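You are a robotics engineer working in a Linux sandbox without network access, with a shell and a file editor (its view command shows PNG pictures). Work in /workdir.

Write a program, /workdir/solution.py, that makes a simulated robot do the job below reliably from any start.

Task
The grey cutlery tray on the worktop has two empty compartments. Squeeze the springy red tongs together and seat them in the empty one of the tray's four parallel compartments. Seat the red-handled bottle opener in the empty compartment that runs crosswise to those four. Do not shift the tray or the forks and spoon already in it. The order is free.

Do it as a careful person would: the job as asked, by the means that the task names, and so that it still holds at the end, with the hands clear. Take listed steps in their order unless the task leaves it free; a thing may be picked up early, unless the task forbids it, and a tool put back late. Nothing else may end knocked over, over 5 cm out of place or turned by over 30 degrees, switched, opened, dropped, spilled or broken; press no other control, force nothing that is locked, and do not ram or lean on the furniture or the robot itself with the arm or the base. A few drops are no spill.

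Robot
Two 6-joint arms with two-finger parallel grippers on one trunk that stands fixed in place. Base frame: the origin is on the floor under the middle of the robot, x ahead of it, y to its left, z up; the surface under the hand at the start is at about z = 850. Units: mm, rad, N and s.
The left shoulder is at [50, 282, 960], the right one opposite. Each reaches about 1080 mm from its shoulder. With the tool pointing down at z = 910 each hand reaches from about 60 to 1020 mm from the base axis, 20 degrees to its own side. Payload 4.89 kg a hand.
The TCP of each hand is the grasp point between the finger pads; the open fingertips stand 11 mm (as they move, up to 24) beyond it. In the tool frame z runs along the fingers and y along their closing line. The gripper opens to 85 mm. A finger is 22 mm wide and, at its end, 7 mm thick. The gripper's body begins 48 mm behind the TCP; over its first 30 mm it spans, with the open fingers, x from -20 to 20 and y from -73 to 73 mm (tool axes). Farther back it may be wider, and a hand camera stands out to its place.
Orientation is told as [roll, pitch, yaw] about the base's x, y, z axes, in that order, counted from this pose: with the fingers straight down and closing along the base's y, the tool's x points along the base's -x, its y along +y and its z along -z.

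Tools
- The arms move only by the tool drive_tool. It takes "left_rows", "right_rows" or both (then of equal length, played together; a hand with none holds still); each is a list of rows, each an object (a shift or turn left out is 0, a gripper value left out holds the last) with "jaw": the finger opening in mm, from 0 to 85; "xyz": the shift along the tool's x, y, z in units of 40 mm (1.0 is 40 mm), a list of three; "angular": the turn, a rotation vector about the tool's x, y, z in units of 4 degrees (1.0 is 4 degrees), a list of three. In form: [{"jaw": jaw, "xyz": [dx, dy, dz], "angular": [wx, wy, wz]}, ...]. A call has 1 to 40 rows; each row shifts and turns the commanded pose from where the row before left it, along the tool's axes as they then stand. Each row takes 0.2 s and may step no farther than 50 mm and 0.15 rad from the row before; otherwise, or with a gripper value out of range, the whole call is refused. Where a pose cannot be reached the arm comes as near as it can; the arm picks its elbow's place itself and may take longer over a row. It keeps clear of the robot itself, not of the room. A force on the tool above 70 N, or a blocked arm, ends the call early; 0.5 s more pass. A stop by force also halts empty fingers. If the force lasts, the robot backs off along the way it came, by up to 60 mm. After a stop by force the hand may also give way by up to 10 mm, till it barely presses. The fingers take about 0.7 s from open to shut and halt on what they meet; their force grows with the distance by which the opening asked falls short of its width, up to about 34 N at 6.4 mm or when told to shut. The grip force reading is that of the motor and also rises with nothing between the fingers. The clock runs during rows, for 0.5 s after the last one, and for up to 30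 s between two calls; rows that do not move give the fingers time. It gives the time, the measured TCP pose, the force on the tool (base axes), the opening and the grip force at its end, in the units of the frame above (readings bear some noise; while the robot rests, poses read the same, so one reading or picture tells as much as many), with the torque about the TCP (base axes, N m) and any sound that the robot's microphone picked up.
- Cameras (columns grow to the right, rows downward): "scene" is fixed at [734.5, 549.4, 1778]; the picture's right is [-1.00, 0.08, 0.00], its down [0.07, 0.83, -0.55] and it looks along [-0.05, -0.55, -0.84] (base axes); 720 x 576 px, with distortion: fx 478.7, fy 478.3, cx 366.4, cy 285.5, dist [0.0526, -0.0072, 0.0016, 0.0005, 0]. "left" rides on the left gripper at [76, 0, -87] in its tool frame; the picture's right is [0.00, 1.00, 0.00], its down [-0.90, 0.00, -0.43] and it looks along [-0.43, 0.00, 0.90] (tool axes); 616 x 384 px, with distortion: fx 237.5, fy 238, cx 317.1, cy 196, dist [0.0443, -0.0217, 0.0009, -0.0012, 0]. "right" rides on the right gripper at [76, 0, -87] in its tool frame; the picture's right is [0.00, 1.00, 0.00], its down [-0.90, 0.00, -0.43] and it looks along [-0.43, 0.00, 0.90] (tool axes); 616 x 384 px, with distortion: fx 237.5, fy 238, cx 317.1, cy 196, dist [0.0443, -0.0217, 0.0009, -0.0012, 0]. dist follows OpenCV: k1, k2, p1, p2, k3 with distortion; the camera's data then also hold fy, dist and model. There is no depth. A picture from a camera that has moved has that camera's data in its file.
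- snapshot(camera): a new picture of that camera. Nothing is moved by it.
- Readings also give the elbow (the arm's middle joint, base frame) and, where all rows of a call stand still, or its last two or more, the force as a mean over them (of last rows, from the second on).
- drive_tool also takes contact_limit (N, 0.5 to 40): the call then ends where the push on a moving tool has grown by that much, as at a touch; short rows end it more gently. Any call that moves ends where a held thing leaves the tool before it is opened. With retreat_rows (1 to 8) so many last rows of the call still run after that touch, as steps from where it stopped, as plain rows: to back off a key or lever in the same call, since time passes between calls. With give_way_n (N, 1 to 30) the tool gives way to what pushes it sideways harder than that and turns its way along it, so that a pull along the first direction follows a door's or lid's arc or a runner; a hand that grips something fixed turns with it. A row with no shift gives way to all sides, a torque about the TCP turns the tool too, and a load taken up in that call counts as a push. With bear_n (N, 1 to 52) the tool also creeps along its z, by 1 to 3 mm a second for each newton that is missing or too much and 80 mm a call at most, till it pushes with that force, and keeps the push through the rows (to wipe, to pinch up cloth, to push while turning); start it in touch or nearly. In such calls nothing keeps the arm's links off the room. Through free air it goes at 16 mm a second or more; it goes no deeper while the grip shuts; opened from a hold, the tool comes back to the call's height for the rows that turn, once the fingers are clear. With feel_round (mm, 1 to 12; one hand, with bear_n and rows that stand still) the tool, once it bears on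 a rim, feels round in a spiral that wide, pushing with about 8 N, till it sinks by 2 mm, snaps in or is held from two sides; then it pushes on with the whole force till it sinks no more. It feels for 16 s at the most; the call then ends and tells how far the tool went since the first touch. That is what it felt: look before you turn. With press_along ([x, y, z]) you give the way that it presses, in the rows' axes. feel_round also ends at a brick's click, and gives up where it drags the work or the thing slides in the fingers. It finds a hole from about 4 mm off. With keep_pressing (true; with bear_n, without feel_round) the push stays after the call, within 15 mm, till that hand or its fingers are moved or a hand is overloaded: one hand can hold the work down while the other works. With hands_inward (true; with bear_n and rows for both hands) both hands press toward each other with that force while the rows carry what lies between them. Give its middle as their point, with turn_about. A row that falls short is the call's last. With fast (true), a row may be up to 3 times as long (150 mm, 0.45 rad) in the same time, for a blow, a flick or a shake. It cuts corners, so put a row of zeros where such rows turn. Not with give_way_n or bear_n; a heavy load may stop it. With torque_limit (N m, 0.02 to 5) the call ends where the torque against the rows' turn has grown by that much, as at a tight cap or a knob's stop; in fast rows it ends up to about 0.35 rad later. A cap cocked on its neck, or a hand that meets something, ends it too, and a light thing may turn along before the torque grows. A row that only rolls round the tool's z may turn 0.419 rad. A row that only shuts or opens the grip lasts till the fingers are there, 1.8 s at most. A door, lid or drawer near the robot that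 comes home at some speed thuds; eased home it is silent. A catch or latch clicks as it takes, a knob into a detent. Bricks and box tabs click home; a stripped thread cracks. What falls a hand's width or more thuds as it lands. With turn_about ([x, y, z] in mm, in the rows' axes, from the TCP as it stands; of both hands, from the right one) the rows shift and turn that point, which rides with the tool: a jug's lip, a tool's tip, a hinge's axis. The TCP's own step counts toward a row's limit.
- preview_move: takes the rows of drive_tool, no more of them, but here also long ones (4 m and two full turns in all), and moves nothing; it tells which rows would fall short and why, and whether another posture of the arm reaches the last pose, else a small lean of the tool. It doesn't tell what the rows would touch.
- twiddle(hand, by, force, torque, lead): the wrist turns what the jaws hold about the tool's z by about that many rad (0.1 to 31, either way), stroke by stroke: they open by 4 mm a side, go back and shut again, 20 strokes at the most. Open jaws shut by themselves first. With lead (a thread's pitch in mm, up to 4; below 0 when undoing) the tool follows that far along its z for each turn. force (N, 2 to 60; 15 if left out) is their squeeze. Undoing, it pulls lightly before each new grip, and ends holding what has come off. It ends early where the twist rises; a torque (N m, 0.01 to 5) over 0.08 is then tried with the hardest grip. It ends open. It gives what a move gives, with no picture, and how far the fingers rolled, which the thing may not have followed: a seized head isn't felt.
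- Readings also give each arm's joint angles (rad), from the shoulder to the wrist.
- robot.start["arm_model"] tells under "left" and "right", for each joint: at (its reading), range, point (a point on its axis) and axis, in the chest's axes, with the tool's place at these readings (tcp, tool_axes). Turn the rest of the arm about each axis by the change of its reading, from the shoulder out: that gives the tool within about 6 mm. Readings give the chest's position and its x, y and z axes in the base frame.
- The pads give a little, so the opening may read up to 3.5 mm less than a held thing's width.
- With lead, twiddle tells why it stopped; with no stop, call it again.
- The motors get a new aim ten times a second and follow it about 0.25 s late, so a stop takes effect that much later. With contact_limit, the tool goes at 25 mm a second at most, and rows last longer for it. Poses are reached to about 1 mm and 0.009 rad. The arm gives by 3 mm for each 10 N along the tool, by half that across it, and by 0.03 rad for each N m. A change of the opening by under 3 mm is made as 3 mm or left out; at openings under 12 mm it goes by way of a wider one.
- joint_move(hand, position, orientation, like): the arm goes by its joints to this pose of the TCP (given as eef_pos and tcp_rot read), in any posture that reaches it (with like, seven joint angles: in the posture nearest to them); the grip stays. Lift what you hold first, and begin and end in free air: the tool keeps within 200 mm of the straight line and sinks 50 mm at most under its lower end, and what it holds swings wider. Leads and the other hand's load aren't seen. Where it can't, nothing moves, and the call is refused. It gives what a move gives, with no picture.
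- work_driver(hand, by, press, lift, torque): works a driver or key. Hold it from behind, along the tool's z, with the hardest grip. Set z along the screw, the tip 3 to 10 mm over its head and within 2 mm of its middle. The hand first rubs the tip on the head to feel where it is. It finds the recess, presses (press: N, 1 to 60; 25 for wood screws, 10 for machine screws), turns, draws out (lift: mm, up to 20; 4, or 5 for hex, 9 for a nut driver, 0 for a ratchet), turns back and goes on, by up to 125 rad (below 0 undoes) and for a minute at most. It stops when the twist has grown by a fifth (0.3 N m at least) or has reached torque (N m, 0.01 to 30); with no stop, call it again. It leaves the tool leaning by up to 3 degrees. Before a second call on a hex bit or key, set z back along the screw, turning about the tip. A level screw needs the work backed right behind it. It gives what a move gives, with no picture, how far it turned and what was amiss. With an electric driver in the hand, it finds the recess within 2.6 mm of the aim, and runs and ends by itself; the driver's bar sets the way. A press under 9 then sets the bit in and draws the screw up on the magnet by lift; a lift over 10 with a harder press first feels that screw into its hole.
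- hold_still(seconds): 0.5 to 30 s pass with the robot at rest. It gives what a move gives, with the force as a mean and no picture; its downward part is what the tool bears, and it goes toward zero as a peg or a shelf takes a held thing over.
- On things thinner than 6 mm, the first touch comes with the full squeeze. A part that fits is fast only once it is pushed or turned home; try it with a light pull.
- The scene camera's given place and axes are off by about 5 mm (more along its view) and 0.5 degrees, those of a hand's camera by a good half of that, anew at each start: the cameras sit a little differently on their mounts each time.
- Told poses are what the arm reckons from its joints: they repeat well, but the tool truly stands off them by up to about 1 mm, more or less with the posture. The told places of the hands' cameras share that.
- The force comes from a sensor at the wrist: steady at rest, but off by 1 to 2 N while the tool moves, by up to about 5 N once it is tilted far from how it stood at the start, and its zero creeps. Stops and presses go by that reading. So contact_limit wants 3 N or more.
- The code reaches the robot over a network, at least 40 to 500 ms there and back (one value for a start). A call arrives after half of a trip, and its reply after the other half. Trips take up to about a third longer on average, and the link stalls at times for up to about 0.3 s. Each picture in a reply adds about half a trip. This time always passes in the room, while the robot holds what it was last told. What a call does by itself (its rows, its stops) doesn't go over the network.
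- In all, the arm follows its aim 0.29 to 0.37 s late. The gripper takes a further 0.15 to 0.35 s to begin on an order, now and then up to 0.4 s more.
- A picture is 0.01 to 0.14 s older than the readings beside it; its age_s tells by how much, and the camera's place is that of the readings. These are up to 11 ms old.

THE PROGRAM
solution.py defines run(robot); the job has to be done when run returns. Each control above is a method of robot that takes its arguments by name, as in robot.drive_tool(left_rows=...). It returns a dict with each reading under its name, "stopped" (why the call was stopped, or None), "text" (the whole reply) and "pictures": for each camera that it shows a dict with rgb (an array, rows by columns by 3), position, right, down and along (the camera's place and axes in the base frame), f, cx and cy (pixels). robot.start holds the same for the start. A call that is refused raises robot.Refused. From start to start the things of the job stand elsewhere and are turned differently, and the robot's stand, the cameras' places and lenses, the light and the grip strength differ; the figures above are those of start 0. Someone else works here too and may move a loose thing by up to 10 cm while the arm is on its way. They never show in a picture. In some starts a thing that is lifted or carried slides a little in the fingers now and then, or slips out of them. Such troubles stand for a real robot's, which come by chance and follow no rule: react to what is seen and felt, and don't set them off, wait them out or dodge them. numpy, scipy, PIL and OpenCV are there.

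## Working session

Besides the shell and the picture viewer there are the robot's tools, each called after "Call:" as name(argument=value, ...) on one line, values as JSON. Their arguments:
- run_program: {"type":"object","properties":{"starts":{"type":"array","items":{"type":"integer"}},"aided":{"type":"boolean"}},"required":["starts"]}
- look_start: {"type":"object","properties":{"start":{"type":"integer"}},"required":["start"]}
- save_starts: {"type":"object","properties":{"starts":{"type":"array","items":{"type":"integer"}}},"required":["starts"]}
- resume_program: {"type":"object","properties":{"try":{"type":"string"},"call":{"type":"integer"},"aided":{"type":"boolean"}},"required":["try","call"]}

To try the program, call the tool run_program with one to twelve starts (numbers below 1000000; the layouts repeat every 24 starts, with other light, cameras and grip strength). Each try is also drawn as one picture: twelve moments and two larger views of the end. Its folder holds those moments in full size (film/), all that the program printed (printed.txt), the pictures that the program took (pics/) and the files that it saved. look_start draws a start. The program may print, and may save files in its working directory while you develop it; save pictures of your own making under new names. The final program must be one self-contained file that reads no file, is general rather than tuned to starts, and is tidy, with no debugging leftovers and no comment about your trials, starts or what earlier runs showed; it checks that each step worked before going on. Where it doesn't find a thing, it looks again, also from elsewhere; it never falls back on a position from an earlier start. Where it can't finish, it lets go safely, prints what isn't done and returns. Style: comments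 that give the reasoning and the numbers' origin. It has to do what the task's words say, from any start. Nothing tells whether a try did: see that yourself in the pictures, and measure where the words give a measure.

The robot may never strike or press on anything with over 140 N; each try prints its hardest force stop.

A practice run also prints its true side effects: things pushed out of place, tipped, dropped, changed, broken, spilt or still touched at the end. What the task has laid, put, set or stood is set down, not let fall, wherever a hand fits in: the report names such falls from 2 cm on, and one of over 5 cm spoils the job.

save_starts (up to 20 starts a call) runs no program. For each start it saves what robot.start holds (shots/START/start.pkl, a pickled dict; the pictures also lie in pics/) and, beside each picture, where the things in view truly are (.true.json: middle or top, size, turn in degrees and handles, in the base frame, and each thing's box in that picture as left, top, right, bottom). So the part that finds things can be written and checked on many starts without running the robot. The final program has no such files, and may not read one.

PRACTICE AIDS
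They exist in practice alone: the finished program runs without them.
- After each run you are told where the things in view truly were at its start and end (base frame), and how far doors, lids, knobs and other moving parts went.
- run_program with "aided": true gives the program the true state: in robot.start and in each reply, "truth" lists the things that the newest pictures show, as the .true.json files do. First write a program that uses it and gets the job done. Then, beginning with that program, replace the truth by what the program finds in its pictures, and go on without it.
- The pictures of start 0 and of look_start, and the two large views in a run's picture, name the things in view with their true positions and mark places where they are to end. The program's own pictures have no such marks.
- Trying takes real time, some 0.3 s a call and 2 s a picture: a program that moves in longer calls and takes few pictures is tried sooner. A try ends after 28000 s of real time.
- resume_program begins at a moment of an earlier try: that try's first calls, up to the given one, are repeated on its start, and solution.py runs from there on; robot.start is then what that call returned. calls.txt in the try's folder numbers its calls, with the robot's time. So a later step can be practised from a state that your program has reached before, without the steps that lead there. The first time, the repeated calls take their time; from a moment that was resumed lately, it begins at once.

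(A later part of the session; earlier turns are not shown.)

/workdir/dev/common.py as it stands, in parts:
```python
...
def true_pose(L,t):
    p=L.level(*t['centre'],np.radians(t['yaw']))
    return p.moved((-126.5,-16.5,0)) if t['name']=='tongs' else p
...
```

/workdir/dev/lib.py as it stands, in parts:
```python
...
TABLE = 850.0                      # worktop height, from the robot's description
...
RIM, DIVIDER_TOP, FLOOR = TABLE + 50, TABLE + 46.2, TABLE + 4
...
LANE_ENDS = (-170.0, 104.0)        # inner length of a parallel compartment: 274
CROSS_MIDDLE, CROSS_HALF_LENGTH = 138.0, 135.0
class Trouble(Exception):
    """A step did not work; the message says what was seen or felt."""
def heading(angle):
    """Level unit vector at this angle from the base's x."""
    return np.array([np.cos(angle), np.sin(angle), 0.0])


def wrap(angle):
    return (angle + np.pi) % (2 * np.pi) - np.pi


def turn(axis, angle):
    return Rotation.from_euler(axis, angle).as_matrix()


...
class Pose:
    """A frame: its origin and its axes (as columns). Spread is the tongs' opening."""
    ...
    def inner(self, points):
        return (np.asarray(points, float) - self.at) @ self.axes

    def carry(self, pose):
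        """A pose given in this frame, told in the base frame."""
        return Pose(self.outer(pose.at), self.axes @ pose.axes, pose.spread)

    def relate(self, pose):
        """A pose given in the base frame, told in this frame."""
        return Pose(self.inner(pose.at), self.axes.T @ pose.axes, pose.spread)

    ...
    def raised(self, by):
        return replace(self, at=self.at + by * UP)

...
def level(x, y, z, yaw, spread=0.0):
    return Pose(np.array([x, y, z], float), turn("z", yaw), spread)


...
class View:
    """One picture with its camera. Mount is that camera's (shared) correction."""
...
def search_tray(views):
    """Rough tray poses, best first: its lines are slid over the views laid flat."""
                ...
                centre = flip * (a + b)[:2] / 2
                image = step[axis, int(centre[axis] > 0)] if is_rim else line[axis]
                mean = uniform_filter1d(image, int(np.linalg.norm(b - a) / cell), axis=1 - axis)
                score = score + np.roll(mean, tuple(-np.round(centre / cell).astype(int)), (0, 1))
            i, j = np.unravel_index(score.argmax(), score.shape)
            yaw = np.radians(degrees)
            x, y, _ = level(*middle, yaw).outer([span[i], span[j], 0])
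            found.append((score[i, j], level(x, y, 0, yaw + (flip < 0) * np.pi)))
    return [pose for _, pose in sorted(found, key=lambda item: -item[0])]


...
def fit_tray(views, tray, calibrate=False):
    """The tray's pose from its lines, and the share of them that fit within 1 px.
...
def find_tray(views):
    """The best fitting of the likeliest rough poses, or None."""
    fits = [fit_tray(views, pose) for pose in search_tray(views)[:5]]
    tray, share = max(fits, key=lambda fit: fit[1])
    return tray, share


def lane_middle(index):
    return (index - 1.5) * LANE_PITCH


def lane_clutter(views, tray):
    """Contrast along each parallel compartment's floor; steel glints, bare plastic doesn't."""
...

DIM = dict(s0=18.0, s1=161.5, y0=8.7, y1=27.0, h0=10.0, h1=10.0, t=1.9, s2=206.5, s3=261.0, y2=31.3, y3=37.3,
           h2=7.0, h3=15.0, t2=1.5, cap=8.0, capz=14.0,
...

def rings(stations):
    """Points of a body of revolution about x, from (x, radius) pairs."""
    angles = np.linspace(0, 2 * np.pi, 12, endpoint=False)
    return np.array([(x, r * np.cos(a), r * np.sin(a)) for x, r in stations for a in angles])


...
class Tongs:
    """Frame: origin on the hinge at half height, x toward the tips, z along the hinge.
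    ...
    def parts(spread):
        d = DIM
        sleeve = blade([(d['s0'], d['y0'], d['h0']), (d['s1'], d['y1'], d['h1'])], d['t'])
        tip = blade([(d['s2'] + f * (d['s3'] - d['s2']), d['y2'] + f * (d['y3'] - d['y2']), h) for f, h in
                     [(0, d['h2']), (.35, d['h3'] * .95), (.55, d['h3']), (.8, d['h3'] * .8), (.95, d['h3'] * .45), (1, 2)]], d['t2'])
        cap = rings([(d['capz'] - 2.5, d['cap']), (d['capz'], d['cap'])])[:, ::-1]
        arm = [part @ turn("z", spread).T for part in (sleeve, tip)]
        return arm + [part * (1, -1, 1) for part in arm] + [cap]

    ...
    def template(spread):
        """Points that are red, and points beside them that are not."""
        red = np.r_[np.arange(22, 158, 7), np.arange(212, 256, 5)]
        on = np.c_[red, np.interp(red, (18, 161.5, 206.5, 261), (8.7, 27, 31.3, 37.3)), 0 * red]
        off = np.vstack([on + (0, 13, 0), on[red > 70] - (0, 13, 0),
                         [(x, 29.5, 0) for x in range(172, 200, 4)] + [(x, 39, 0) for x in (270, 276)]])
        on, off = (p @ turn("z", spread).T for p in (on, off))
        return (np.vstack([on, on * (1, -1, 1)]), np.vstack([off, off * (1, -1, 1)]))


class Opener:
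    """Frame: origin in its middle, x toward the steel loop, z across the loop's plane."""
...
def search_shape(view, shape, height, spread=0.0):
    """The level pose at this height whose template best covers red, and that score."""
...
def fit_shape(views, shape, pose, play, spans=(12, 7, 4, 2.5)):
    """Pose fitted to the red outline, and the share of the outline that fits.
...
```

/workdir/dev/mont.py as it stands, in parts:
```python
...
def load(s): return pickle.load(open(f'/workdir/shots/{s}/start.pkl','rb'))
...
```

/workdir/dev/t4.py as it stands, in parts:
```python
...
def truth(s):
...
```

View /workdir/dev/m1.png

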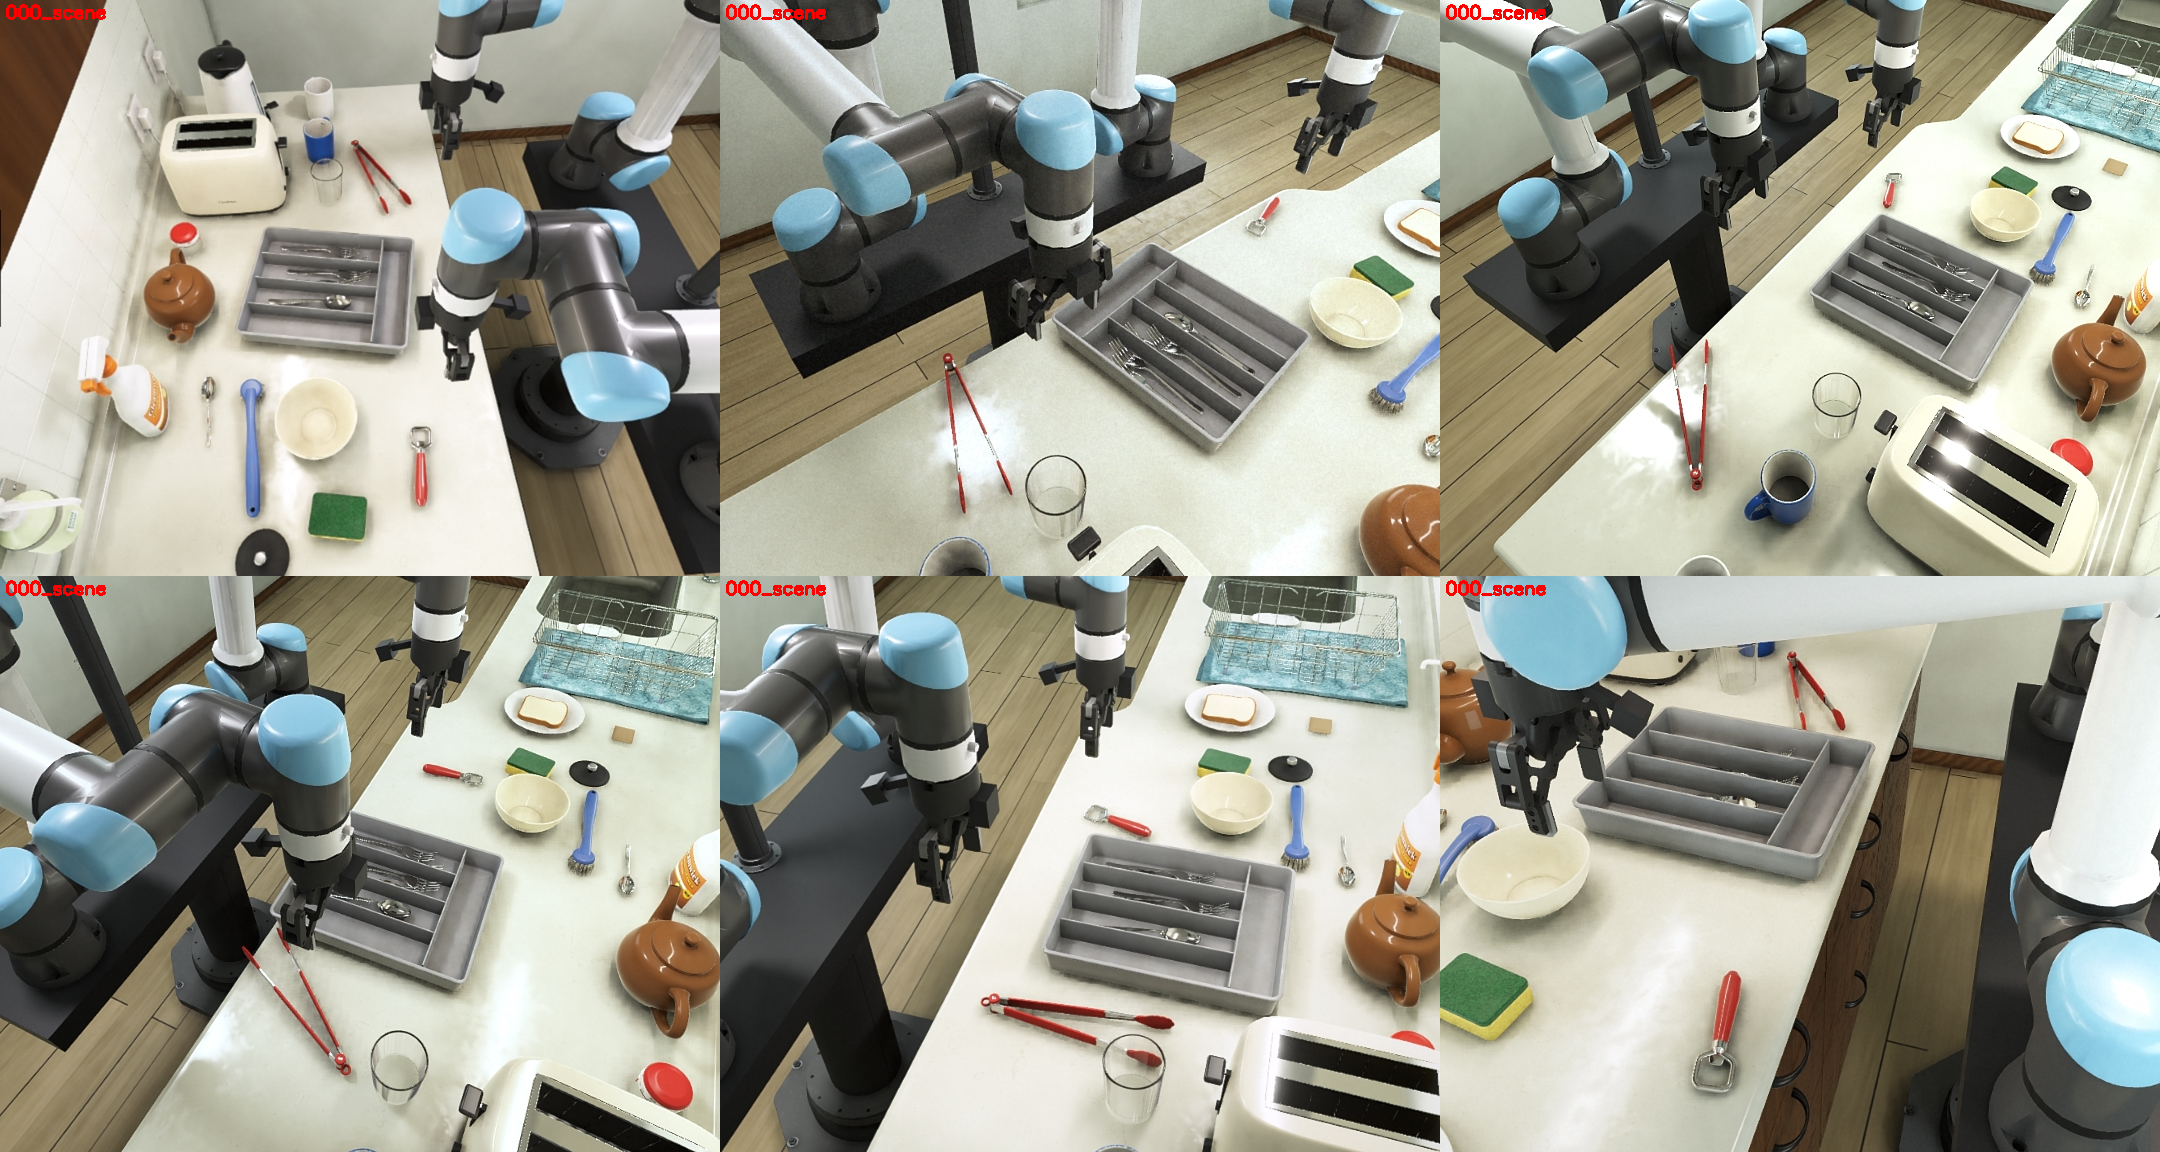

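```bash
cd /workdir/dev; python3 - <<'E'
import re
s=open('p3_tray.py').read()
s=s.replace('''    return [pose for _, pose in sorted(found, key=lambda item: -item[0])]
''','''    poses = []
    for _, pose in sorted(found, key=lambda item: -item[0]):
        if all(abs(wrap(pose.yaw - other.yaw)) > 0.1 for other in poses):
            poses.append(pose)
    return poses
''').replace('''    """The best fitting of the likeliest rough poses, or None."""
    fits = [fit_tray(views, pose) for pose in search_tray(views)[:5]]
    tray, share = max(fits, key=lambda fit: fit[1])
    return tray, share
''','''    """The best fitting of the likeliest rough poses, and its share."""
    return max((fit_tray(views, pose) for pose in search_tray(views)[:3]), key=lambda fit: fit[1])
''')
open('p3_tray.py','w').write(s)
s=open('p4_shapes.py').read()
a=s.index('DIM = dict');b=s.index('def rings')
s=s[:a]+'''DIM = dict(s0=18.2, s1=159.5, y0=8.4, y1=24.4, h0=7.0, h1=7.0, t=1.5, s2=206.1, s3=260.0, y2=28.8, y3=34.1,
           h2=3.0, ha=10.0, hb=13.0, hc=12.0, hd=7.0, t2=1.4, cap=7.5, capz=14.5, z0=0.0, z1=0.0,
           o0=-70.0, o1=-61.0, o2=-38.0, o3=19.0, r0=5.0, r1=9.8, r2=11.3, r3=7.7)


'''+s[b:]
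s=s.replace("[(0, d['h2']), (.35, d['h3'] * .95), (.55, d['h3']), (.8, d['h3'] * .8), (.95, d['h3'] * .45), (1, 2)]], d['t2'])","[(0, d['h2']), (.3, d['ha']), (.6, d['hb']), (.8, d['hc']), (.95, d['hd']), (1, 2)]], d['t2']) + (0, 0, d['z1'])")
s=s.replace("(d['s1'], d['y1'], d['h1'])], d['t'])","(d['s1'], d['y1'], d['h1'])], d['t']) + (0, 0, d['z0'])")
s=s.replace("np.interp(red, (18, 161.5, 206.5, 261), (8.7, 27, 31.3, 37.3))","np.interp(red, (18, 159.5, 206, 260), (8.4, 24.4, 28.8, 34.1))").replace("(x, 29.5, 0)","(x, 27, 0)").replace("(x, 39, 0)","(x, 35.5, 0)")
open('p4_shapes.py','w').write(s)
E
cat > p5_arm.py <<'E'
# ---------------------------------------------------------------- the arms

class Arm:
    """One arm with its gripper and camera."""

    # From the arm model: upper arm and forearm add up to 817, the last joint rolls
    # +-3.025. A little is kept in hand of both.
    STRETCH, ROLL = 810.0, 2.99
    STILL = {"xyz": [0.0, 0.0, 0.0]}

    def __init__(self, robot, side):
        self.robot, self.side = robot, side
        self.sign = 1 if side == "left" else -1
        self.mount = np.zeros(6)
        self._read(robot.start)
        # Rows add to the commanded pose, not to the measured one, so it is kept here.
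        self.aim = self.tool

    def _read(self, reply):
        def reading(name):
            return np.array(reply[f"{self.side}_{name}"], float)

        axes = Rotation.from_euler("xyz", reading("tcp_rot")).as_matrix() @ np.diag([-1.0, 1.0, -1.0])
        self.tool = Pose(reading("eef_pos"), axes)
        self.opening, self.squeeze = float(reading("grip_width")), float(reading("gripper_force"))
        self.force, self.moment = reading("contact_force"), reading("moment")

    def posture(self, tool):
        """Shoulder-to-wrist distance, the last joint's angle, and the way the arm points.

        The lengths are the arm model's: its foot, the wrist's 134 mm offset from the
        arm's plane, the 100 mm wrist link, and 242 mm from there to the TCP.
        """
        x, _, z = tool.axes.T
        wrist = tool.at - 242 * z - (60, 420 * self.sign, 960)
        swing = np.arcsin(min(134 / np.hypot(*wrist[:2]), 1))
        azimuth = np.arctan2(wrist[1], wrist[0]) + self.sign * swing
        link = np.cross(z, heading(azimuth + np.pi / 2))
        link /= np.linalg.norm(link)
        span = wrist - 100 * link
        roll = np.arctan2(-x @ np.cross(link, z), -x @ link)
        return np.hypot(span @ heading(azimuth), span[2]), roll, heading(azimuth)

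    def nearest(self, tool):
        """This pose, drawn in and turned back as far as the arm's limits ask."""
        for _ in range(4):
            stretch, roll, outward = self.posture(tool)
            tool = Pose(tool.at - max(stretch - self.STRETCH, 0) * outward,
                        turn("z", np.clip(roll, -self.ROLL, self.ROLL) - roll) @ tool.axes)
        return tool

    def _path(self, goal, step):
        start = self.aim
        # The hand turns the way that doesn't lead through the last joint's stop.
        roll = self.posture(goal)[1] - self.posture(start)[1]
        twist = roll + wrap(goal.yaw - start.yaw - roll)
        lean = Rotation.from_matrix((turn("z", twist) @ start.axes).T @ goal.axes).as_rotvec()
        count = int(max(np.linalg.norm(goal.at - start.at) / step,
                        (abs(twist) + np.linalg.norm(lean)) / min(step / 100, 0.12))) + 1
        return [self.nearest(Pose(start.at + t * (goal.at - start.at),
                                  turn("z", t * twist) @ start.axes).moved(spin=t * lean))
                for t in np.arange(1, count + 1) / count]

    def _drive(self, rows, **options):
        reply = self.robot.drive_tool(**{f"{self.side}_rows": rows}, **options)
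        self._read(reply)
        return reply["stopped"]

    def feel(self, goal, step, limit=None):
        """Go straight to the goal, step mm a row; tell why it stopped early, if it did."""
        path = [self.aim] + self._path(self.nearest(goal), step)
        steps = [a.relate(b) for a, b in zip(path, path[1:])]
        rows = [{"xyz": (s.at / 40).tolist(),
                 "angular": (Rotation.from_matrix(s.axes).as_rotvec(degrees=True) / 4).tolist()}
                for s in steps] + [self.STILL] * 2      # time to settle for a picture
        options = {"contact_limit": limit} if limit else {}
        stopped = None
        while rows and not stopped:
            stopped, rows = self._drive(rows[:40], **options), rows[40:]
        if not stopped and np.linalg.norm(self.tool.at - path[-1].at) > 6:
            stopped = "the arm fell short"
        self.aim = self.tool if stopped else path[-1]
        return stopped

    def move(self, goal, step=36):
        """Go through free air."""
        stopped = self.feel(goal, step)
        if stopped:
            raise Trouble(f"the {self.side} arm was stopped: {stopped}")

    def rise(self, height):
        if self.aim.at[2] < height - 1:
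            self.move(self.aim.raised(height - self.aim.at[2]))

    def set_jaw(self, opening):
        self._drive([{"jaw": float(opening)}] + [self.STILL] * 3)

    def view(self, picture):
        return View(picture, self.mount, self.tool, self.opening)

    def look(self):
        return self.view(self.robot.snapshot(camera=self.side)["pictures"][self.side])


def pointing_down(x, y, z, camera_side):
    """Tool pose with the fingers straight down and the camera toward that heading."""
    return level(x, y, z, camera_side).moved(spin=(np.pi, 0, 0))


E
cat > p6_job.py <<'E'
# ---------------------------------------------------------------- the job

LOOKOUT = TABLE + 240
CARRY = TABLE + 140


def grip_at(along, height, camera_side, pitch, roll=0.0):
    """Tool pose in a thing's frame: the pads meet its axis at x = along."""
    on_axis = pointing_down(along, 0, 0, camera_side).moved(spin=(0, pitch, 0)).moved(spin=(roll, 0, 0))
    return on_axis.moved((0, 0, -height))


Tongs.open_to, Tongs.held_width, Tongs.let_go_at, Tongs.held_spread = 70, 12.4, 33, -0.104
Tongs.slant = np.radians(8)
Tongs.grips = [(0.0, grip_at(98, 18, 0, 0.3))]
Tongs.middle = 125.5
Opener.open_to, Opener.held_width, Opener.let_go_at, Opener.held_spread = 60, 21, 28, 0.0
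Opener.slant = 0.0
Opener.middle = 0.0
Opener.grips = [(abs(pitch) + 5 * abs(roll) + 0.02 * side, grip_at(-20, 16.5, side, pitch, roll))
                for side in (0, np.pi) for pitch in (0, 0.15, 0.3, -0.15) for roll in (0, 0.08, -0.08)]


def seats(shape, lane):
    height = FLOOR + shape.rest_height
    if shape is Tongs:
        return [(0.0, level(lane_middle(lane), np.mean(LANE_ENDS), height, yaw).moved((-shape.middle, 0, 0)))
                for yaw in (np.pi / 2, -np.pi / 2)]
    return [(abs(x) / 300, level(x, CROSS_MIDDLE, height, yaw)) for yaw in (0, np.pi) for x in (0, 30, -30, 56, -56)]


def slanted(shape, seat, sign):
    return seat.moved((shape.middle, 0, 0), (0, 0, sign * shape.slant)).moved((-shape.middle, 0, 0))


def inverse(pose):
    return pose.relate(level(0, 0, 0, 0))


@dataclass
class Plan:
    arm: Arm
    grip: Pose
    seat: Pose
    entry: Pose


ENTRY = RIM - FLOOR + 10


class Job:
    def __init__(self, robot):
        self.robot = robot
        self.arms = [Arm(robot, side) for side in ("left", "right")]
        pictures = robot.start["pictures"]
        self.first = [arm.view(pictures[arm.side]) for arm in self.arms] + [View(pictures["scene"])]
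        self.tray = None
        self.lane = None
        self.surveyed = set()

    def park(self, arm):
        arm.rise(CARRY)
        arm.move(pointing_down(480, arm.sign * 470, LOOKOUT + 20, np.pi))

    def use(self, arm):
        for other in self.arms:
            if other is not arm and other.sign * other.aim.at[1] < 450:
                self.park(other)
        arm.rise(CARRY)

    def survey(self, arm):
        self.use(arm)
        views = []
        x, y, _ = self.tray.at
        facing = np.arctan2(*arm.posture(pointing_down(x, y, LOOKOUT, 0))[2][1::-1]) + np.pi
        for swing in (0, -1.6, 1.6):
            arm.move(pointing_down(x, y, LOOKOUT, facing + swing))
            views.append(arm.look())
        self.tray, share = fit_tray(views, find_tray(views)[0], calibrate=True)
        note("survey", self, arm, share=share)
        if share < 0.6:
            raise Trouble("the tray is not where it seemed to be")
        self.surveyed.add(arm)
        if self.lane is None:
            clutter = lane_clutter(views, self.tray)
            self.lane = int(np.nanargmin(clutter))
            note("clutter", self, arm, clutter=clutter)

    def plan(self, shape, pose):
        best = (np.inf, None)
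        for arm in self.arms:
            for grip_cost, grip in shape.grips:
                stretch, roll, _ = arm.posture(pose.carry(grip).raised(40))
                if stretch > arm.STRETCH:
                    continue
                pick_cost = grip_cost + max(abs(roll) - arm.ROLL, 0) * 3 + max(-arm.sign * pose.at[1], 0) / 400
                for seat_cost, seat in seats(shape, self.lane):
                    for sign in (1, -1):
                        entry = slanted(shape, seat, sign)
                        ends = [arm.posture(self.tray.carry(p).carry(grip).raised(ENTRY)) for p in (seat, entry)]
                        far, rolled = max(e[0] for e in ends), max(abs(e[1]) for e in ends)
                        if far > arm.STRETCH - 3 or rolled > arm.ROLL - 0.03 or abs(ends[0][1] - ends[1][1]) > 1:
                            continue
                        cost = pick_cost + seat_cost + max(far - 760, 0) / 300 + abs(ends[0][1] - roll) / 30
                        if cost < best[0]:
                            best = (cost, Plan(arm, grip, seat, entry))
        if best[1] is None:
            raise Trouble(f"no arm reaches both the {shape.name} and the compartment")
        return best[1]

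    def sight(self, views, shape):
        best = (0.0, None)
        for view in views:
            rough, score = search_shape(view, shape, TABLE + shape.rest_height)
            if score < 0.4:
                continue
            guesses = [rough] + ([rough.moved((-51, 0, 0), (0, 0, np.pi))] if shape is Opener else [])
            for guess in guesses:
                pose, share = fit_shape([view], shape, guess, (10, 10, 0, 0, 0, 0.1, 0.01 * (shape is Tongs)), (7, 4, 2.5))
                if score + share > best[0]:
                    best = (score + share, pose)
        return best[1], best[0]

    def pick(self, shape, pose):
        for _ in range(8):
            plan = self.plan(shape, pose)
            arm = plan.arm
            if arm not in self.surveyed:
                self.survey(arm)
            self.use(arm)
            grip = pose.carry(plan.grip)
            arm.move(grip.raised(CARRY + 20 - grip.at[2]))
            if abs(arm.opening - shape.open_to) > 4:
                arm.set_jaw(shape.open_to)
            seen, quality = self.sight([arm.look()], shape)
            note("hover", self, arm, shape, seen, quality=quality)
            if quality < 1.2:
                raise Trouble("lost sight")
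            moved = np.abs(seen.carry(plan.grip).at - grip.at).max() > 25 or abs(wrap(seen.yaw - pose.yaw)) > 0.2
            pose = seen
            if moved:
                continue
            grip = pose.carry(plan.grip)
            arm.move(grip.raised(45))
            seen, share = fit_shape([arm.look()], shape, pose, (5, 5, 0, 0, 0, 0.05, 0))
            note("near", self, arm, shape, seen, share=share)
            if share < 0.6:
                continue
            pose = seen
            grip = pose.carry(plan.grip)
            if arm.feel(grip, 4, limit=5):
                continue
            seen, share = fit_shape([arm.look()], shape, pose, (5, 5, 0, 0, 0, 0.05, 0))
            note("low", self, arm, shape, seen, share=share)
            if share < 0.5 or np.linalg.norm(seen.at - pose.at) > 8:
                continue
            arm.set_jaw(0)
            note("shut", self, arm)
            if abs(arm.opening - shape.held_width) < 4:
                return plan
            arm.set_jaw(shape.open_to)
        raise Trouble(f"could not take the {shape.name}")

    def in_hand(self, arm, shape, held, view):
        if arm.opening < shape.held_width - 5:
            raise Trouble(f"the {shape.name} left the fingers")
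        pose, share = fit_shape([view], shape, arm.tool.carry(held), (10, 1.5, 2, 0.01, 0.03, 0.01, 0.003 * (shape is Tongs)))
        note("held", self, arm, shape, pose, share=share, off=arm.tool.carry(held).relate(pose))
        return arm.tool.relate(pose)

    def place(self, shape, plan):
        arm = plan.arm
        held = replace(inverse(plan.grip), spread=shape.held_spread)

        def tool_for(seat):
            return self.tray.carry(seat).carry(inverse(held))

        self.in_hand(arm, shape, held, arm.look())
        arm.rise(CARRY)
        self.in_hand(arm, shape, held, arm.look())
        via = np.r_[min(arm.aim.at[0], 580), arm.aim.at[1:]]
        above = tool_for(plan.entry.moved((40 * (shape is Tongs), 0, 0)))
        arm.move(replace(arm.aim, at=via))
        arm.move(replace(above, at=via))
        arm.move(above.raised(CARRY - above.at[2]))
        view = arm.look()
        self.tray, share = fit_tray([view], self.tray)
        note("tray", self, arm, share=share)
        self.in_hand(arm, shape, held, view)
        arm.move(tool_for(plan.entry).raised(ENTRY), 15)
        seen = self.in_hand(arm, shape, held, arm.look())
        slid = held.inner(seen.at)[0]
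        held = held.moved((slid, 0, 0))
        arm.move(tool_for(plan.entry).raised(ENTRY), 15)
        stopped = arm.feel(tool_for(plan.entry).raised(4), 2.5, limit=4)
        note("entered", self, arm, stopped=stopped)
        if stopped:
            raise Trouble("caught")
        arm.feel(tool_for(plan.seat).raised(4), 2.5)
        note("straight", self, arm)
        stopped = arm.feel(tool_for(plan.seat).raised(-4), 1, limit=3)
        note("floor", self, arm, stopped=stopped, dz=arm.tool.at[2] - tool_for(plan.seat).at[2])
        arm.set_jaw(shape.let_go_at)
        note("open", self, arm)
        if arm.squeeze > 0.8:
            arm.set_jaw(shape.let_go_at + 3.1)
            note("open", self, arm)
        arm.move(arm.aim.raised(45), 5)
        arm.rise(CARRY + 50)
        arm.set_jaw(85)
        view = arm.look()
        self.tray, share = fit_tray([view], self.tray)
        note("tray", self, arm, share=share)
        pose, share = fit_shape([view], shape, replace(self.tray.carry(plan.seat), spread=-0.015 * (shape is Tongs)), (5, 5, 5, 0.02, 0.03, 0.05, 0.02 * (shape is Tongs)))
        note("seated", self, arm, shape, pose, share=share, off=self.tray.carry(plan.seat).relate(pose))


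def run(robot):
    job = Job(robot)
    job.tray = find_tray(job.first)[0]
    job.survey(job.arms[1])
    for shape in (Tongs, Opener):
        try:
            pose, quality = job.sight(job.first, shape)
            note("first", job, job.arms[0], shape, pose, quality=quality)
            job.place(shape, job.pick(shape, pose))
        except Trouble as trouble:
            print("TROUBLE", trouble)
            for arm in job.arms:
                arm.look()
            robot.snapshot(camera="scene")
            note("trouble", job, job.arms[0], shape)
            return
    for arm in job.arms:
        job.park(arm)
E
cat > p9_dev.py <<'E'


# ---- development only
import pickle
LOG, TRUTH = [], {}
_run = run


class Spy:
    def __init__(s, robot):
        s.r, s.start, s.t, s.n = robot, robot.start, 0, 0
        s.take(robot.start)

    def take(s, d):
        for t in d.get("truth", []) or []:
            if "centre" in t:
                TRUTH[t["name"]] = t
        s.t = d.get("t", s.t)
        TRUTH["t"], TRUTH["n"] = s.t, s.n

    def __getattr__(s, k):
        def call(**a):
            d = getattr(s.r, k)(**a)
            s.n += 1
            s.take(d)
            LOG.append(("call", s.n, k, {x: y for x, y in d.items() if x != "pictures"}))
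            if d.get("stopped") and "contact_limit" not in a:
                print("STOP", s.n, d["stopped"])
            return d
        return call


def fmt(v):
    if isinstance(v, Pose):
        return fmt(v.at) + fmt(np.degrees(Rotation.from_matrix(v.axes).as_rotvec())) + f"s{v.spread:.3f}"
    if isinstance(v, np.ndarray):
        return "[" + " ".join(f"{x:.1f}" if abs(v).max() > .5 else f"{x:.3f}" for x in v) + "]"
    return f"{v:.2f}" if isinstance(v, float) else str(v)[:60]


def note(tag, job, arm, shape=None, pose=None, **k):
    o = f"{TRUTH['n']} t{TRUTH['t']:.0f} {tag} {arm.side[0]}"
    if shape is not None and pose is not None:
        o += " " + fmt(pose)
    if shape is not None and shape.name in TRUTH:
        t = TRUTH[shape.name]
        o += f" T{t['centre']} {t['yaw']} {t.get('tilt')}"
    if tag in ("survey", "tray"):
        o += f" {fmt(job.tray.at[:2])} {np.degrees(job.tray.yaw):.2f}"
        if tag == "survey":
            o += f" m{fmt(arm.mount[:3])}{fmt(np.degrees(arm.mount[3:]))}"
    if tag in ("shut", "entered", "straight", "floor", "open"):
        o += f" w{arm.opening} g{arm.squeeze} F{fmt(arm.force)} M{fmt(arm.moment)}"
    o += "".join(f" {x}={fmt(y)}" for x, y in k.items())
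    LOG.append(("note", TRUTH["n"], tag, dict(side=arm.side, mount=arm.mount.copy(), opening=arm.opening, tool=(arm.tool.at, arm.tool.axes),
                tray=None if job.tray is None else (job.tray.at, job.tray.axes), shape=shape and shape.name,
                pose=None if pose is None else (pose.at, pose.axes, pose.spread), truth=dict(TRUTH))))
    open("notes.txt", "a").write(o + "\n")


def run(robot):
    try:
        _run(Spy(robot))
    finally:
        pickle.dump(LOG, open("log.pkl", "wb"))
E
cat > build.sh <<'E'
cd /workdir/dev; cat p1_head.py p2_view.py p3_tray.py p4_shapes.py p5_arm.py p6_job.py p9_dev.py > lib.py; cp lib.py ../solution.py; python3 -c "import lib"
E
sh build.sh
cat > t10.py <<'E'
from common import *
import lib as L
class R:
    def __init__(s,n): s.start=pickle.load(open(f'/workdir/shots/{n}/start.pkl','rb'))
for s in range(24):
    T=truth(s);job=L.Job(R(s));job.tray=L.level(T['tray'][0],T['tray'][1],0,T['tray'][2]);job.lane=3;o=f'{s:2d}'
    for sh in (L.Tongs,L.Opener):
        tp=true_pose(L,T[sh.name]);t=time.time()
        try:
            p=job.plan(sh,tp);g=p.grip
            a=p.arm.posture(tp.carry(g));b=p.arm.posture(job.tray.carry(p.entry).carry(g).raised(L.ENTRY))
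            o+=f' | {p.arm.side:5s} z{g.axes[:2,2]} cam{np.degrees(g.yaw):4.0f} seat {p.seat.at[0]:4.0f} {np.degrees(p.seat.yaw):4.0f} pick {a[0]:.0f}/{np.degrees(a[1]):4.0f} put {b[0]:.0f}/{np.degrees(b[1]):4.0f} {time.time()-t:.1f}s'
        except L.Trouble as e:o+=' | NONE'
        p,q=job.sight(job.first,sh);o+=f' q{q:.2f} {tp.inner(p.at)[:2].round()} {np.degrees(L.wrap(p.yaw-tp.yaw)):.0f}'
    print(o)
E
python3 t10.py
```

```text
 0 | right z[ 0.3 -0. ] cam   0 seat  102  -90 pick 535/ -49 put 738/ 151 0.0s q1.97 [-7.  9.] 1 | left  z[ 0. -0.] cam   0 seat    0  180 pick 481/  73 put 636/ 103 0.1s q2.00 [-2.  2.] -2
 1 | right z[ 0.3 -0. ] cam   0 seat  102  -90 pick 459/ 178 put 599/ 153 0.0s q1.96 [-0. 16.] -0 | left  z[ 0. -0.] cam   0 seat    0  180 pick 424/  79 put 528/ 120 0.1s q2.00 [-4.  4.] -1
 2 | right z[ 0.3 -0. ] cam   0 seat  102  -90 pick 444/  23 put 677/  -6 0.0s q0.88 [-33.  -2.] -0 | left  z[0. 0.] cam 180 seat    0    0 pick 358/  -2 put 771/ -69 0.1s q2.00 [-2. -4.] -2
 3 | right z[ 0.3 -0. ] cam   0 seat  102  -90 pick 275/ 175 put 596/ 161 0.0s q1.96 [1. 2.] 1 | left  z[ 0. -0.] cam   0 seat    0  180 pick 311/  86 put 509/ 132 0.1s q2.00 [-2.  1.] -0
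 4 | right z[ 0.3 -0. ] cam   0 seat  102  -90 pick 352/ 130 put 737/  65 0.0s q1.99 [10. -9.] 0 | left  z[ 0. -0.] cam   0 seat    0  180 pick 475/ 152 put 624/   8 0.1s q2.00 [ 5. -2.] -2
 5 | right z[ 0.3 -0. ] cam   0 seat  102  -90 pick 390/  95 put 569/ 149 0.0s q1.98 [28. -3.] -0 | left  z[ 0. -0.] cam   0 seat    0  180 pick 413/  41 put 499/ 120 0.1s q2.00 [-54.  -4.] -180
 6 | right z[ 0.3 -0. ] cam   0 seat  102  -90 pick 494/  25 put 703/  -2 0.0s q2.00 [2. 1.] 0 | left  z[ 0.15 -0.  ] cam   0 seat  -30    0 pick 425/  77 put 803/ 108 0.1s q1.96 [-5. -1.] -1
 7 | right z[ 0.3 -0. ] cam   0 seat  102  -90 pick 425/ -64 put 703/  -4 0.0s q2.00 [-4.  5.] -0 | left  z[ 0. -0.] cam   0 seat  -30    0 pick 313/  91 put 798/ 109 0.1s q2.00 [1. 6.] -0
 8 | right z[ 0.3 -0. ] cam   0 seat  102  -90 pick 384/  89 put 698/ 155 0.0s q1.98 [-2.  1.] -1 | left  z[ 0. -0.] cam   0 seat    0    0 pick 416/-106 put 705/ -50 0.1s q2.00 [-1.  2.] 0
 9 | right z[ 0.3 -0. ] cam   0 seat  102  -90 pick 287/-107 put 698/ -10 0.0s q2.00 [-3.  4.] -0 | left  z[ 0. -0.] cam   0 seat    0    0 pick 383/  22 put 748/ 107 0.1s q2.00 [0. 1.] -0
10 | right z[ 0.3 -0. ] cam   0 seat  102  -90 pick 515/ -14 put 748/  -1 0.0s q1.99 [-3.  6.] -0 | right z[ 0.15 -0.  ] cam   0 seat    0  180 pick 665/-106 put 806/-101 0.1s q1.97 [-4. -1.] 1
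11 | right z[ 0.3 -0. ] cam   0 seat  102  -90 pick 412/  88 put 559/ 152 0.0s q2.00 [-1.  1.] 1 | left  z[ 0. -0.] cam   0 seat    0  180 pick 364/ 141 put 544/ 143 0.1s q2.00 [-2. -2.] -4
12 | right z[ 0.3 -0. ] cam   0 seat  102  -90 pick 356/  73 put 691/  83 0.0s q1.91 [ 4. -4.] 0 | left  z[ 0. -0.] cam   0 seat    0  180 pick 395/ 149 put 609/  30 0.1s q2.00 [-6.  1.] -2
13 | right z[ 0.3 -0. ] cam   0 seat  102  -90 pick 478/ -18 put 584/  -0 0.0s q1.97 [6. 4.] 0 | left  z[ 0. -0.] cam   0 seat    0  180 pick 426/-170 put 764/ -58 0.1s q2.00 [4. 2.] -2
14 | right z[ 0.3 -0. ] cam   0 seat  102   90 pick 464/  93 put 591/ 152 0.0s q2.00 [-13.   1.] -0 | left  z[ 0.3 -0. ] cam   0 seat    0    0 pick 493/  -8 put 804/ 101 0.1s q1.99 [-47. -23.] -177
15 | right z[ 0.3 -0. ] cam   0 seat  102  -90 pick 487/  72 put 720/  -5 0.0s q2.00 [3. 2.] 0 | left  z[ 0. -0.] cam   0 seat  -30    0 pick 436/ -18 put 800/ 108 0.1s q2.00 [-5.  1.] 1
16 | right z[ 0.3 -0. ] cam   0 seat  102   90 pick 386/ 176 put 524/ 155 0.0s q1.95 [ 9. 10.] -0 | left  z[ 0. -0.] cam   0 seat  -30    0 pick 475/ -10 put 800/ 108 0.1s q2.00 [2. 5.] 1
17 | right z[ 0.3 -0. ] cam   0 seat  102   90 pick 372/ 116 put 591/ 152 0.0s q2.00 [-6. -4.] 1 | left  z[ 0.3 -0. ] cam   0 seat    0    0 pick 341/  96 put 804/ 101 0.1s q2.00 [-1.  3.] -1
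18 | right z[ 0.3 -0. ] cam   0 seat  102  -90 pick 299/ -83 put 703/  -2 0.0s q1.89 [3. 7.] 0 | left  z[0.15 0.  ] cam 180 seat  -30    0 pick 352/  21 put 803/ -72 0.1s q2.00 [-1.  2.] -2
19 | right z[ 0.3 -0. ] cam   0 seat  102  -90 pick 415/ -92 put 718/ 169 0.0s q1.99 [-13.   9.] -0 | left  z[ 0. -0.] cam   0 seat    0  180 pick 371/ 115 put 642/ 125 0.1s q2.00 [-3. -2.] 0
20 | right z[ 0.3 -0. ] cam   0 seat  102  -90 pick 422/ -51 put 624/  -4 0.0s q1.98 [-0. -2.] 0 | left  z[ 0. -0.] cam   0 seat    0    0 pick 489/  79 put 721/ 116 0.1s q2.00 [-1. -0.] -1
21 | right z[ 0.3 -0. ] cam   0 seat  102   90 pick 443/ -50 put 764/ -42 0.0s q1.97 [3. 4.] -1 | left  z[ 0. -0.] cam   0 seat    0    0 pick 284/-102 put 458/ -60 0.1s q1.93 [-2. -2.] 1
22 | right z[ 0.3 -0. ] cam   0 seat  102  -90 pick 445/ 101 put 612/ 125 0.0s q1.99 [0. 2.] 0 | left  z[ 0. -0.] cam   0 seat    0  180 pick 467/  84 put 536/  85 0.1s q1.99 [4. 3.] 3
23 | right z[ 0.3 -0. ] cam   0 seat  102   90 pick 388/ -53 put 754/ -29 0.0s q1.98 [ -3. -10.] -0 | left  z[ 0. -0.] cam   0 seat    0    0 pick 266/-131 put 447/ -59 0.1s q1.93 [3. 1.] -2
```

Call:
run_program(starts=[0,1,2,3], aided=true)

```text
start 0: the program ran to its end; ended at 84 s after 53 calls; force stops 0; side effects: glass is still touched; picture: runs/012_start0/film.png
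truly, at the start (base frame, mm): tongs middle [622.0, -396.0, 865.0], turned 111.0 degrees; cutlery tray top [825.0, 62.0, 854.0], turned 79.0 degrees; bottle opener middle [625.0, 356.0, 862.0], turned -98.0 degrees; cutlery tray top [638.0, -6.0, 854.0], turned 79.0 degrees; cereal bowl middle [810.0, 270.0, 884.0], turned -90.0 degrees; sponge middle [780.0, 430.0, 866.0]; fork middle [779.0, -123.0, 865.0], turned 169.0 degrees; fork middle [795.0, -155.0, 865.0], turned 169.0 degrees; fork middle [779.0, -82.0, 865.0], turned 169.0 degrees; tumbler middle [765.0, -340.0, 896.0], turned -90.0 degrees; cutlery tray middle [773.0, -32.0, 875.0], turned 79.0 degrees; fork middle [819.0, -62.0, 865.0], turned 169.0 degrees; spoon middle [823.0, -8.0, 863.0], turned 171.0 degrees; dish brush middle [935.0, 290.0, 870.0], turned -87.0 degrees
truly, at the end (base frame, mm): tongs middle [666.0, -364.0, 865.0], turned 125.0 degrees; cutlery tray top [825.0, 62.0, 854.0], turned 79.0 degrees; bottle opener middle [625.0, 356.0, 862.0], turned -98.0 degrees; cutlery tray top [638.0, -6.0, 854.0], turned 79.0 degrees; tumbler middle [748.0, -350.0, 896.0], turned -80.0 degrees; mug middle [775.0, -510.0, 897.0], turned -110.0 degrees; toaster browning dial middle [871.0, -400.0, 888.0], turned to 100.0 degrees (shut 0.0, open 250.0); toaster cancel button middle [875.0, -340.0, 888.0], slid to -0.0 (shut 0.0, open 2.0); fork middle [795.0, -155.0, 865.0], turned 169.0 degrees; fork middle [779.0, -123.0, 865.0], turned 169.0 degrees; toaster lever middle [981.0, -370.0, 976.0], slid to -0.0 (shut 0.0, open 76.0); mug middle [780.0, -690.0, 897.0], turned -75.0 degrees; fork middle [779.0, -82.0, 865.0], turned 169.0 degrees; toaster middle [1012.0, -370.0, 945.0], turned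 -90.0 degrees; fork middle [819.0, -62.0, 865.0], turned 169.0 degrees; top right drawer middle [692.0, -118.0, 689.0], slid to 0.0 (shut 0.0, open 400.0)
truly, parts that move: toaster cancel button slides from 0 (shut) to 2 (open) mm: -0 at the start, -0 to -0 on the way, -0 at the end; toaster browning dial turns from 0 (shut) to 250 (open) degrees: 100 at the start, 100 to 100 on the way, 100 at the end; toaster lever slides from 0 (shut) to 76 (open) mm: -0 at the start, -0 to -0 on the way, -0 at the end; kettle switch turns from 0 (shut) to 14 (open) degrees: 0 at the start, 0 to 0 on the way, 0 at the end; top right drawer slides from 0 (shut) to 400 (open) mm: 0 at the start, 0 to 0 on the way, 0 at the end
TROUBLE could not take the tongs

start 1: the program ran to its end; ended at 151 s after 75 calls; force stops 0; side effects: none; picture: runs/012_start1/film.png
truly, at the start (base frame, mm): tongs middle [698.0, -251.0, 865.0], turned 0.0 degrees; cutlery tray top [649.0, 65.0, 854.0], turned 87.0 degrees; bottle opener middle [547.0, 262.0, 862.0], turned -102.0 degrees; cutlery tray top [472.0, -27.0, 854.0], turned 87.0 degrees; cereal bowl middle [760.0, 220.0, 884.0], turned -90.0 degrees; sponge middle [730.0, 380.0, 866.0]; fork middle [628.0, -124.0, 865.0], turned 177.0 degrees; fork middle [648.0, -154.0, 865.0], turned 177.0 degrees; fork middle [622.0, -84.0, 865.0], turned 177.0 degrees; cutlery tray middle [610.0, -35.0, 875.0], turned 87.0 degrees; fork middle [660.0, -58.0, 865.0], turned 177.0 degrees; spoon middle [657.0, -5.0, 863.0], turned 179.0 degrees; dish brush middle [885.0, 240.0, 870.0], turned -87.0 degrees; tumbler middle [715.0, -390.0, 896.0], turned -90.0 degrees; sink plug middle [860.0, 430.0, 863.0], turned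 -90.0 degrees; top left drawer middle [642.0, 278.0, 689.0], slid to 0.0 (shut 0.0, open 400.0)
truly, at the end (base frame, mm): tongs middle [650.0, 76.0, 870.0], turned -7.0 degrees; cutlery tray top [650.0, 64.0, 854.0], turned 86.0 degrees; bottle opener middle [472.0, -30.0, 866.0], turned -94.0 degrees; cutlery tray top [473.0, -27.0, 854.0], turned 86.0 degrees; tumbler middle [715.0, -390.0, 896.0], turned -90.0 degrees; mug middle [725.0, -560.0, 897.0], turned -110.0 degrees; sponge middle [730.0, 380.0, 866.0]; slice of bread middle [709.0, 610.0, 863.0]; side plate middle [710.0, 610.0, 860.0], turned -90.0 degrees; toaster browning dial middle [821.0, -450.0, 888.0], turned to 100.0 degrees (shut 0.0, open 250.0); toaster cancel button middle [825.0, -390.0, 888.0], slid to -0.0 (shut 0.0, open 2.0); mug middle [730.0, -740.0, 897.0], turned -75.0 degrees; fork middle [648.0, -154.0, 865.0], turned 177.0 degrees; cereal bowl middle [760.0, 220.0, 884.0], turned -90.0 degrees; fork middle [628.0, -125.0, 865.0], turned 177.0 degrees
truly, parts that move: top left drawer slides from 0 (shut) to 400 (open) mm: 0 at the start, 0 to 0 on the way, 0 at the end; top right drawer slides from 0 (shut) to 400 (open) mm: 0 at the start, 0 to 0 on the way, 0 at the end; toaster lever slides from 0 (shut) to 76 (open) mm: -0 at the start, -0 to -0 on the way, -0 at the end; toaster cancel button slides from 0 (shut) to 2 (open) mm: -0 at the start, -0 to -0 on the way, -0 at the end; toaster browning dial turns from 0 (shut) to 250 (open) degrees: 100 at the start, 100 to 100 on the way, 100 at the end

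start 2: the program ran to its end; ended at 153 s after 78 calls; force stops 0; side effects: none; picture: runs/012_start2/film.png
truly, at the start (base frame, mm): tongs middle [453.0, -273.0, 865.0], turned -146.0 degrees; cutlery tray top [627.0, -122.0, 854.0], turned -90.0 degrees; bottle opener middle [520.0, 408.0, 862.0], turned 14.0 degrees; cutlery tray top [798.0, -20.0, 854.0], turned -90.0 degrees; tumbler middle [665.0, -340.0, 896.0], turned -90.0 degrees; toaster cancel button middle [775.0, -340.0, 888.0], slid to -0.0 (shut 0.0, open 2.0); toaster browning dial middle [771.0, -400.0, 888.0], turned to 100.0 degrees (shut 0.0, open 250.0); toaster lever middle [881.0, -370.0, 976.0], slid to -0.0 (shut 0.0, open 76.0); cereal bowl middle [710.0, 270.0, 884.0], turned -90.0 degrees; mug middle [675.0, -510.0, 897.0], turned -110.0 degrees; fork middle [615.0, 96.0, 865.0], turned 0.0 degrees; toaster middle [912.0, -370.0, 945.0], turned -90.0 degrees; fork middle [637.0, 68.0, 865.0], turned 0.0 degrees; sponge middle [680.0, 430.0, 866.0]; fork middle [645.0, 28.0, 865.0], turned 0.0 degrees; dish brush middle [835.0, 290.0, 870.0], turned -87.0 degrees
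truly, at the end (base frame, mm): tongs middle [626.0, -133.0, 869.0], turned 176.0 degrees; cutlery tray top [626.0, -122.0, 854.0], turned -90.0 degrees; bottle opener middle [797.0, -23.0, 866.0], turned -90.0 degrees; cutlery tray top [797.0, -20.0, 854.0], turned -90.0 degrees; mug middle [675.0, -510.0, 897.0], turned -110.0 degrees; sponge middle [680.0, 430.0, 866.0]; tumbler middle [665.0, -340.0, 896.0], turned -90.0 degrees; slice of bread middle [659.0, 660.0, 863.0]; mug middle [680.0, -690.0, 897.0], turned -75.0 degrees; side plate middle [660.0, 660.0, 860.0], turned -90.0 degrees; toaster browning dial middle [771.0, -400.0, 888.0], turned to 100.0 degrees (shut 0.0, open 250.0); cereal bowl middle [710.0, 270.0, 884.0], turned -90.0 degrees; toaster cancel button middle [775.0, -340.0, 888.0], slid to -0.0 (shut 0.0, open 2.0); sink plug middle [810.0, 480.0, 863.0], turned -90.0 degrees; toaster lever middle [881.0, -370.0, 976.0], slid to -0.0 (shut 0.0, open 76.0)
truly, parts that move: toaster cancel button slides from 0 (shut) to 2 (open) mm: -0 at the start, -0 to -0 on the way, -0 at the end; toaster browning dial turns from 0 (shut) to 250 (open) degrees: 100 at the start, 100 to 100 on the way, 100 at the end; toaster lever slides from 0 (shut) to 76 (open) mm: -0 at the start, -0 to -0 on the way, -0 at the end; top left drawer slides from 0 (shut) to 400 (open) mm: 0 at the start, 0 to 0 on the way, 0 at the end; dial turns from 0 (shut) to 355 (open) degrees: 0 at the start, 0 to 0 on the way, 0 at the end

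start 3: the program ran to its end; ended at 167 s after 70 calls; force stops 0; side effects: none; picture: runs/012_start3/film.png
truly, at the start (base frame, mm): tongs middle [525.0, -363.0, 865.0], turned -16.0 degrees; cutlery tray top [613.0, 112.0, 854.0], turned 99.0 degrees; bottle opener middle [456.0, 419.0, 862.0], turned -71.0 degrees; cutlery tray top [460.0, -15.0, 854.0], turned 99.0 degrees; tumbler middle [715.0, -340.0, 896.0], turned -90.0 degrees; fork middle [658.0, -102.0, 865.0], turned -171.0 degrees; fork middle [632.0, -78.0, 865.0], turned -171.0 degrees; sponge middle [730.0, 430.0, 866.0]; fork middle [618.0, -39.0, 865.0], turned -171.0 degrees; cereal bowl middle [760.0, 270.0, 884.0], turned -90.0 degrees; fork middle [649.0, -6.0, 865.0], turned -171.0 degrees; cutlery tray middle [596.0, 6.0, 875.0], turned 99.0 degrees; toaster cancel button middle [825.0, -340.0, 888.0], slid to -0.0 (shut 0.0, open 2.0); spoon middle [635.0, 45.0, 863.0], turned -169.0 degrees; mug middle [725.0, -510.0, 897.0], turned -110.0 degrees; toaster lever middle [931.0, -370.0, 976.0], slid to -0.0 (shut 0.0, open 76.0)
truly, at the end (base frame, mm): tongs middle [611.0, 123.0, 870.0], turned 5.0 degrees; cutlery tray top [613.0, 112.0, 854.0], turned 99.0 degrees; bottle opener middle [460.0, -19.0, 866.0], turned -82.0 degrees; cutlery tray top [459.0, -15.0, 854.0], turned 99.0 degrees; mug middle [725.0, -510.0, 897.0], turned -110.0 degrees; tumbler middle [715.0, -340.0, 896.0], turned -90.0 degrees; sponge middle [730.0, 430.0, 866.0]; slice of bread middle [709.0, 660.0, 863.0]; side plate middle [710.0, 660.0, 860.0], turned -90.0 degrees; toaster browning dial middle [821.0, -400.0, 888.0], turned to 100.0 degrees (shut 0.0, open 250.0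); cereal bowl middle [760.0, 270.0, 884.0], turned -90.0 degrees; toaster cancel button middle [825.0, -340.0, 888.0], slid to -0.0 (shut 0.0, open 2.0)
truly, parts that move: toaster cancel button slides from 0 (shut) to 2 (open) mm: -0 at the start, -0 to -0 on the way, -0 at the end; toaster lever slides from 0 (shut) to 76 (open) mm: -0 at the start, -0 to -0 on the way, -0 at the end; toaster browning dial turns from 0 (shut) to 250 (open) degrees: 100 at the start, 100 to 100 on the way, 100 at the end
```

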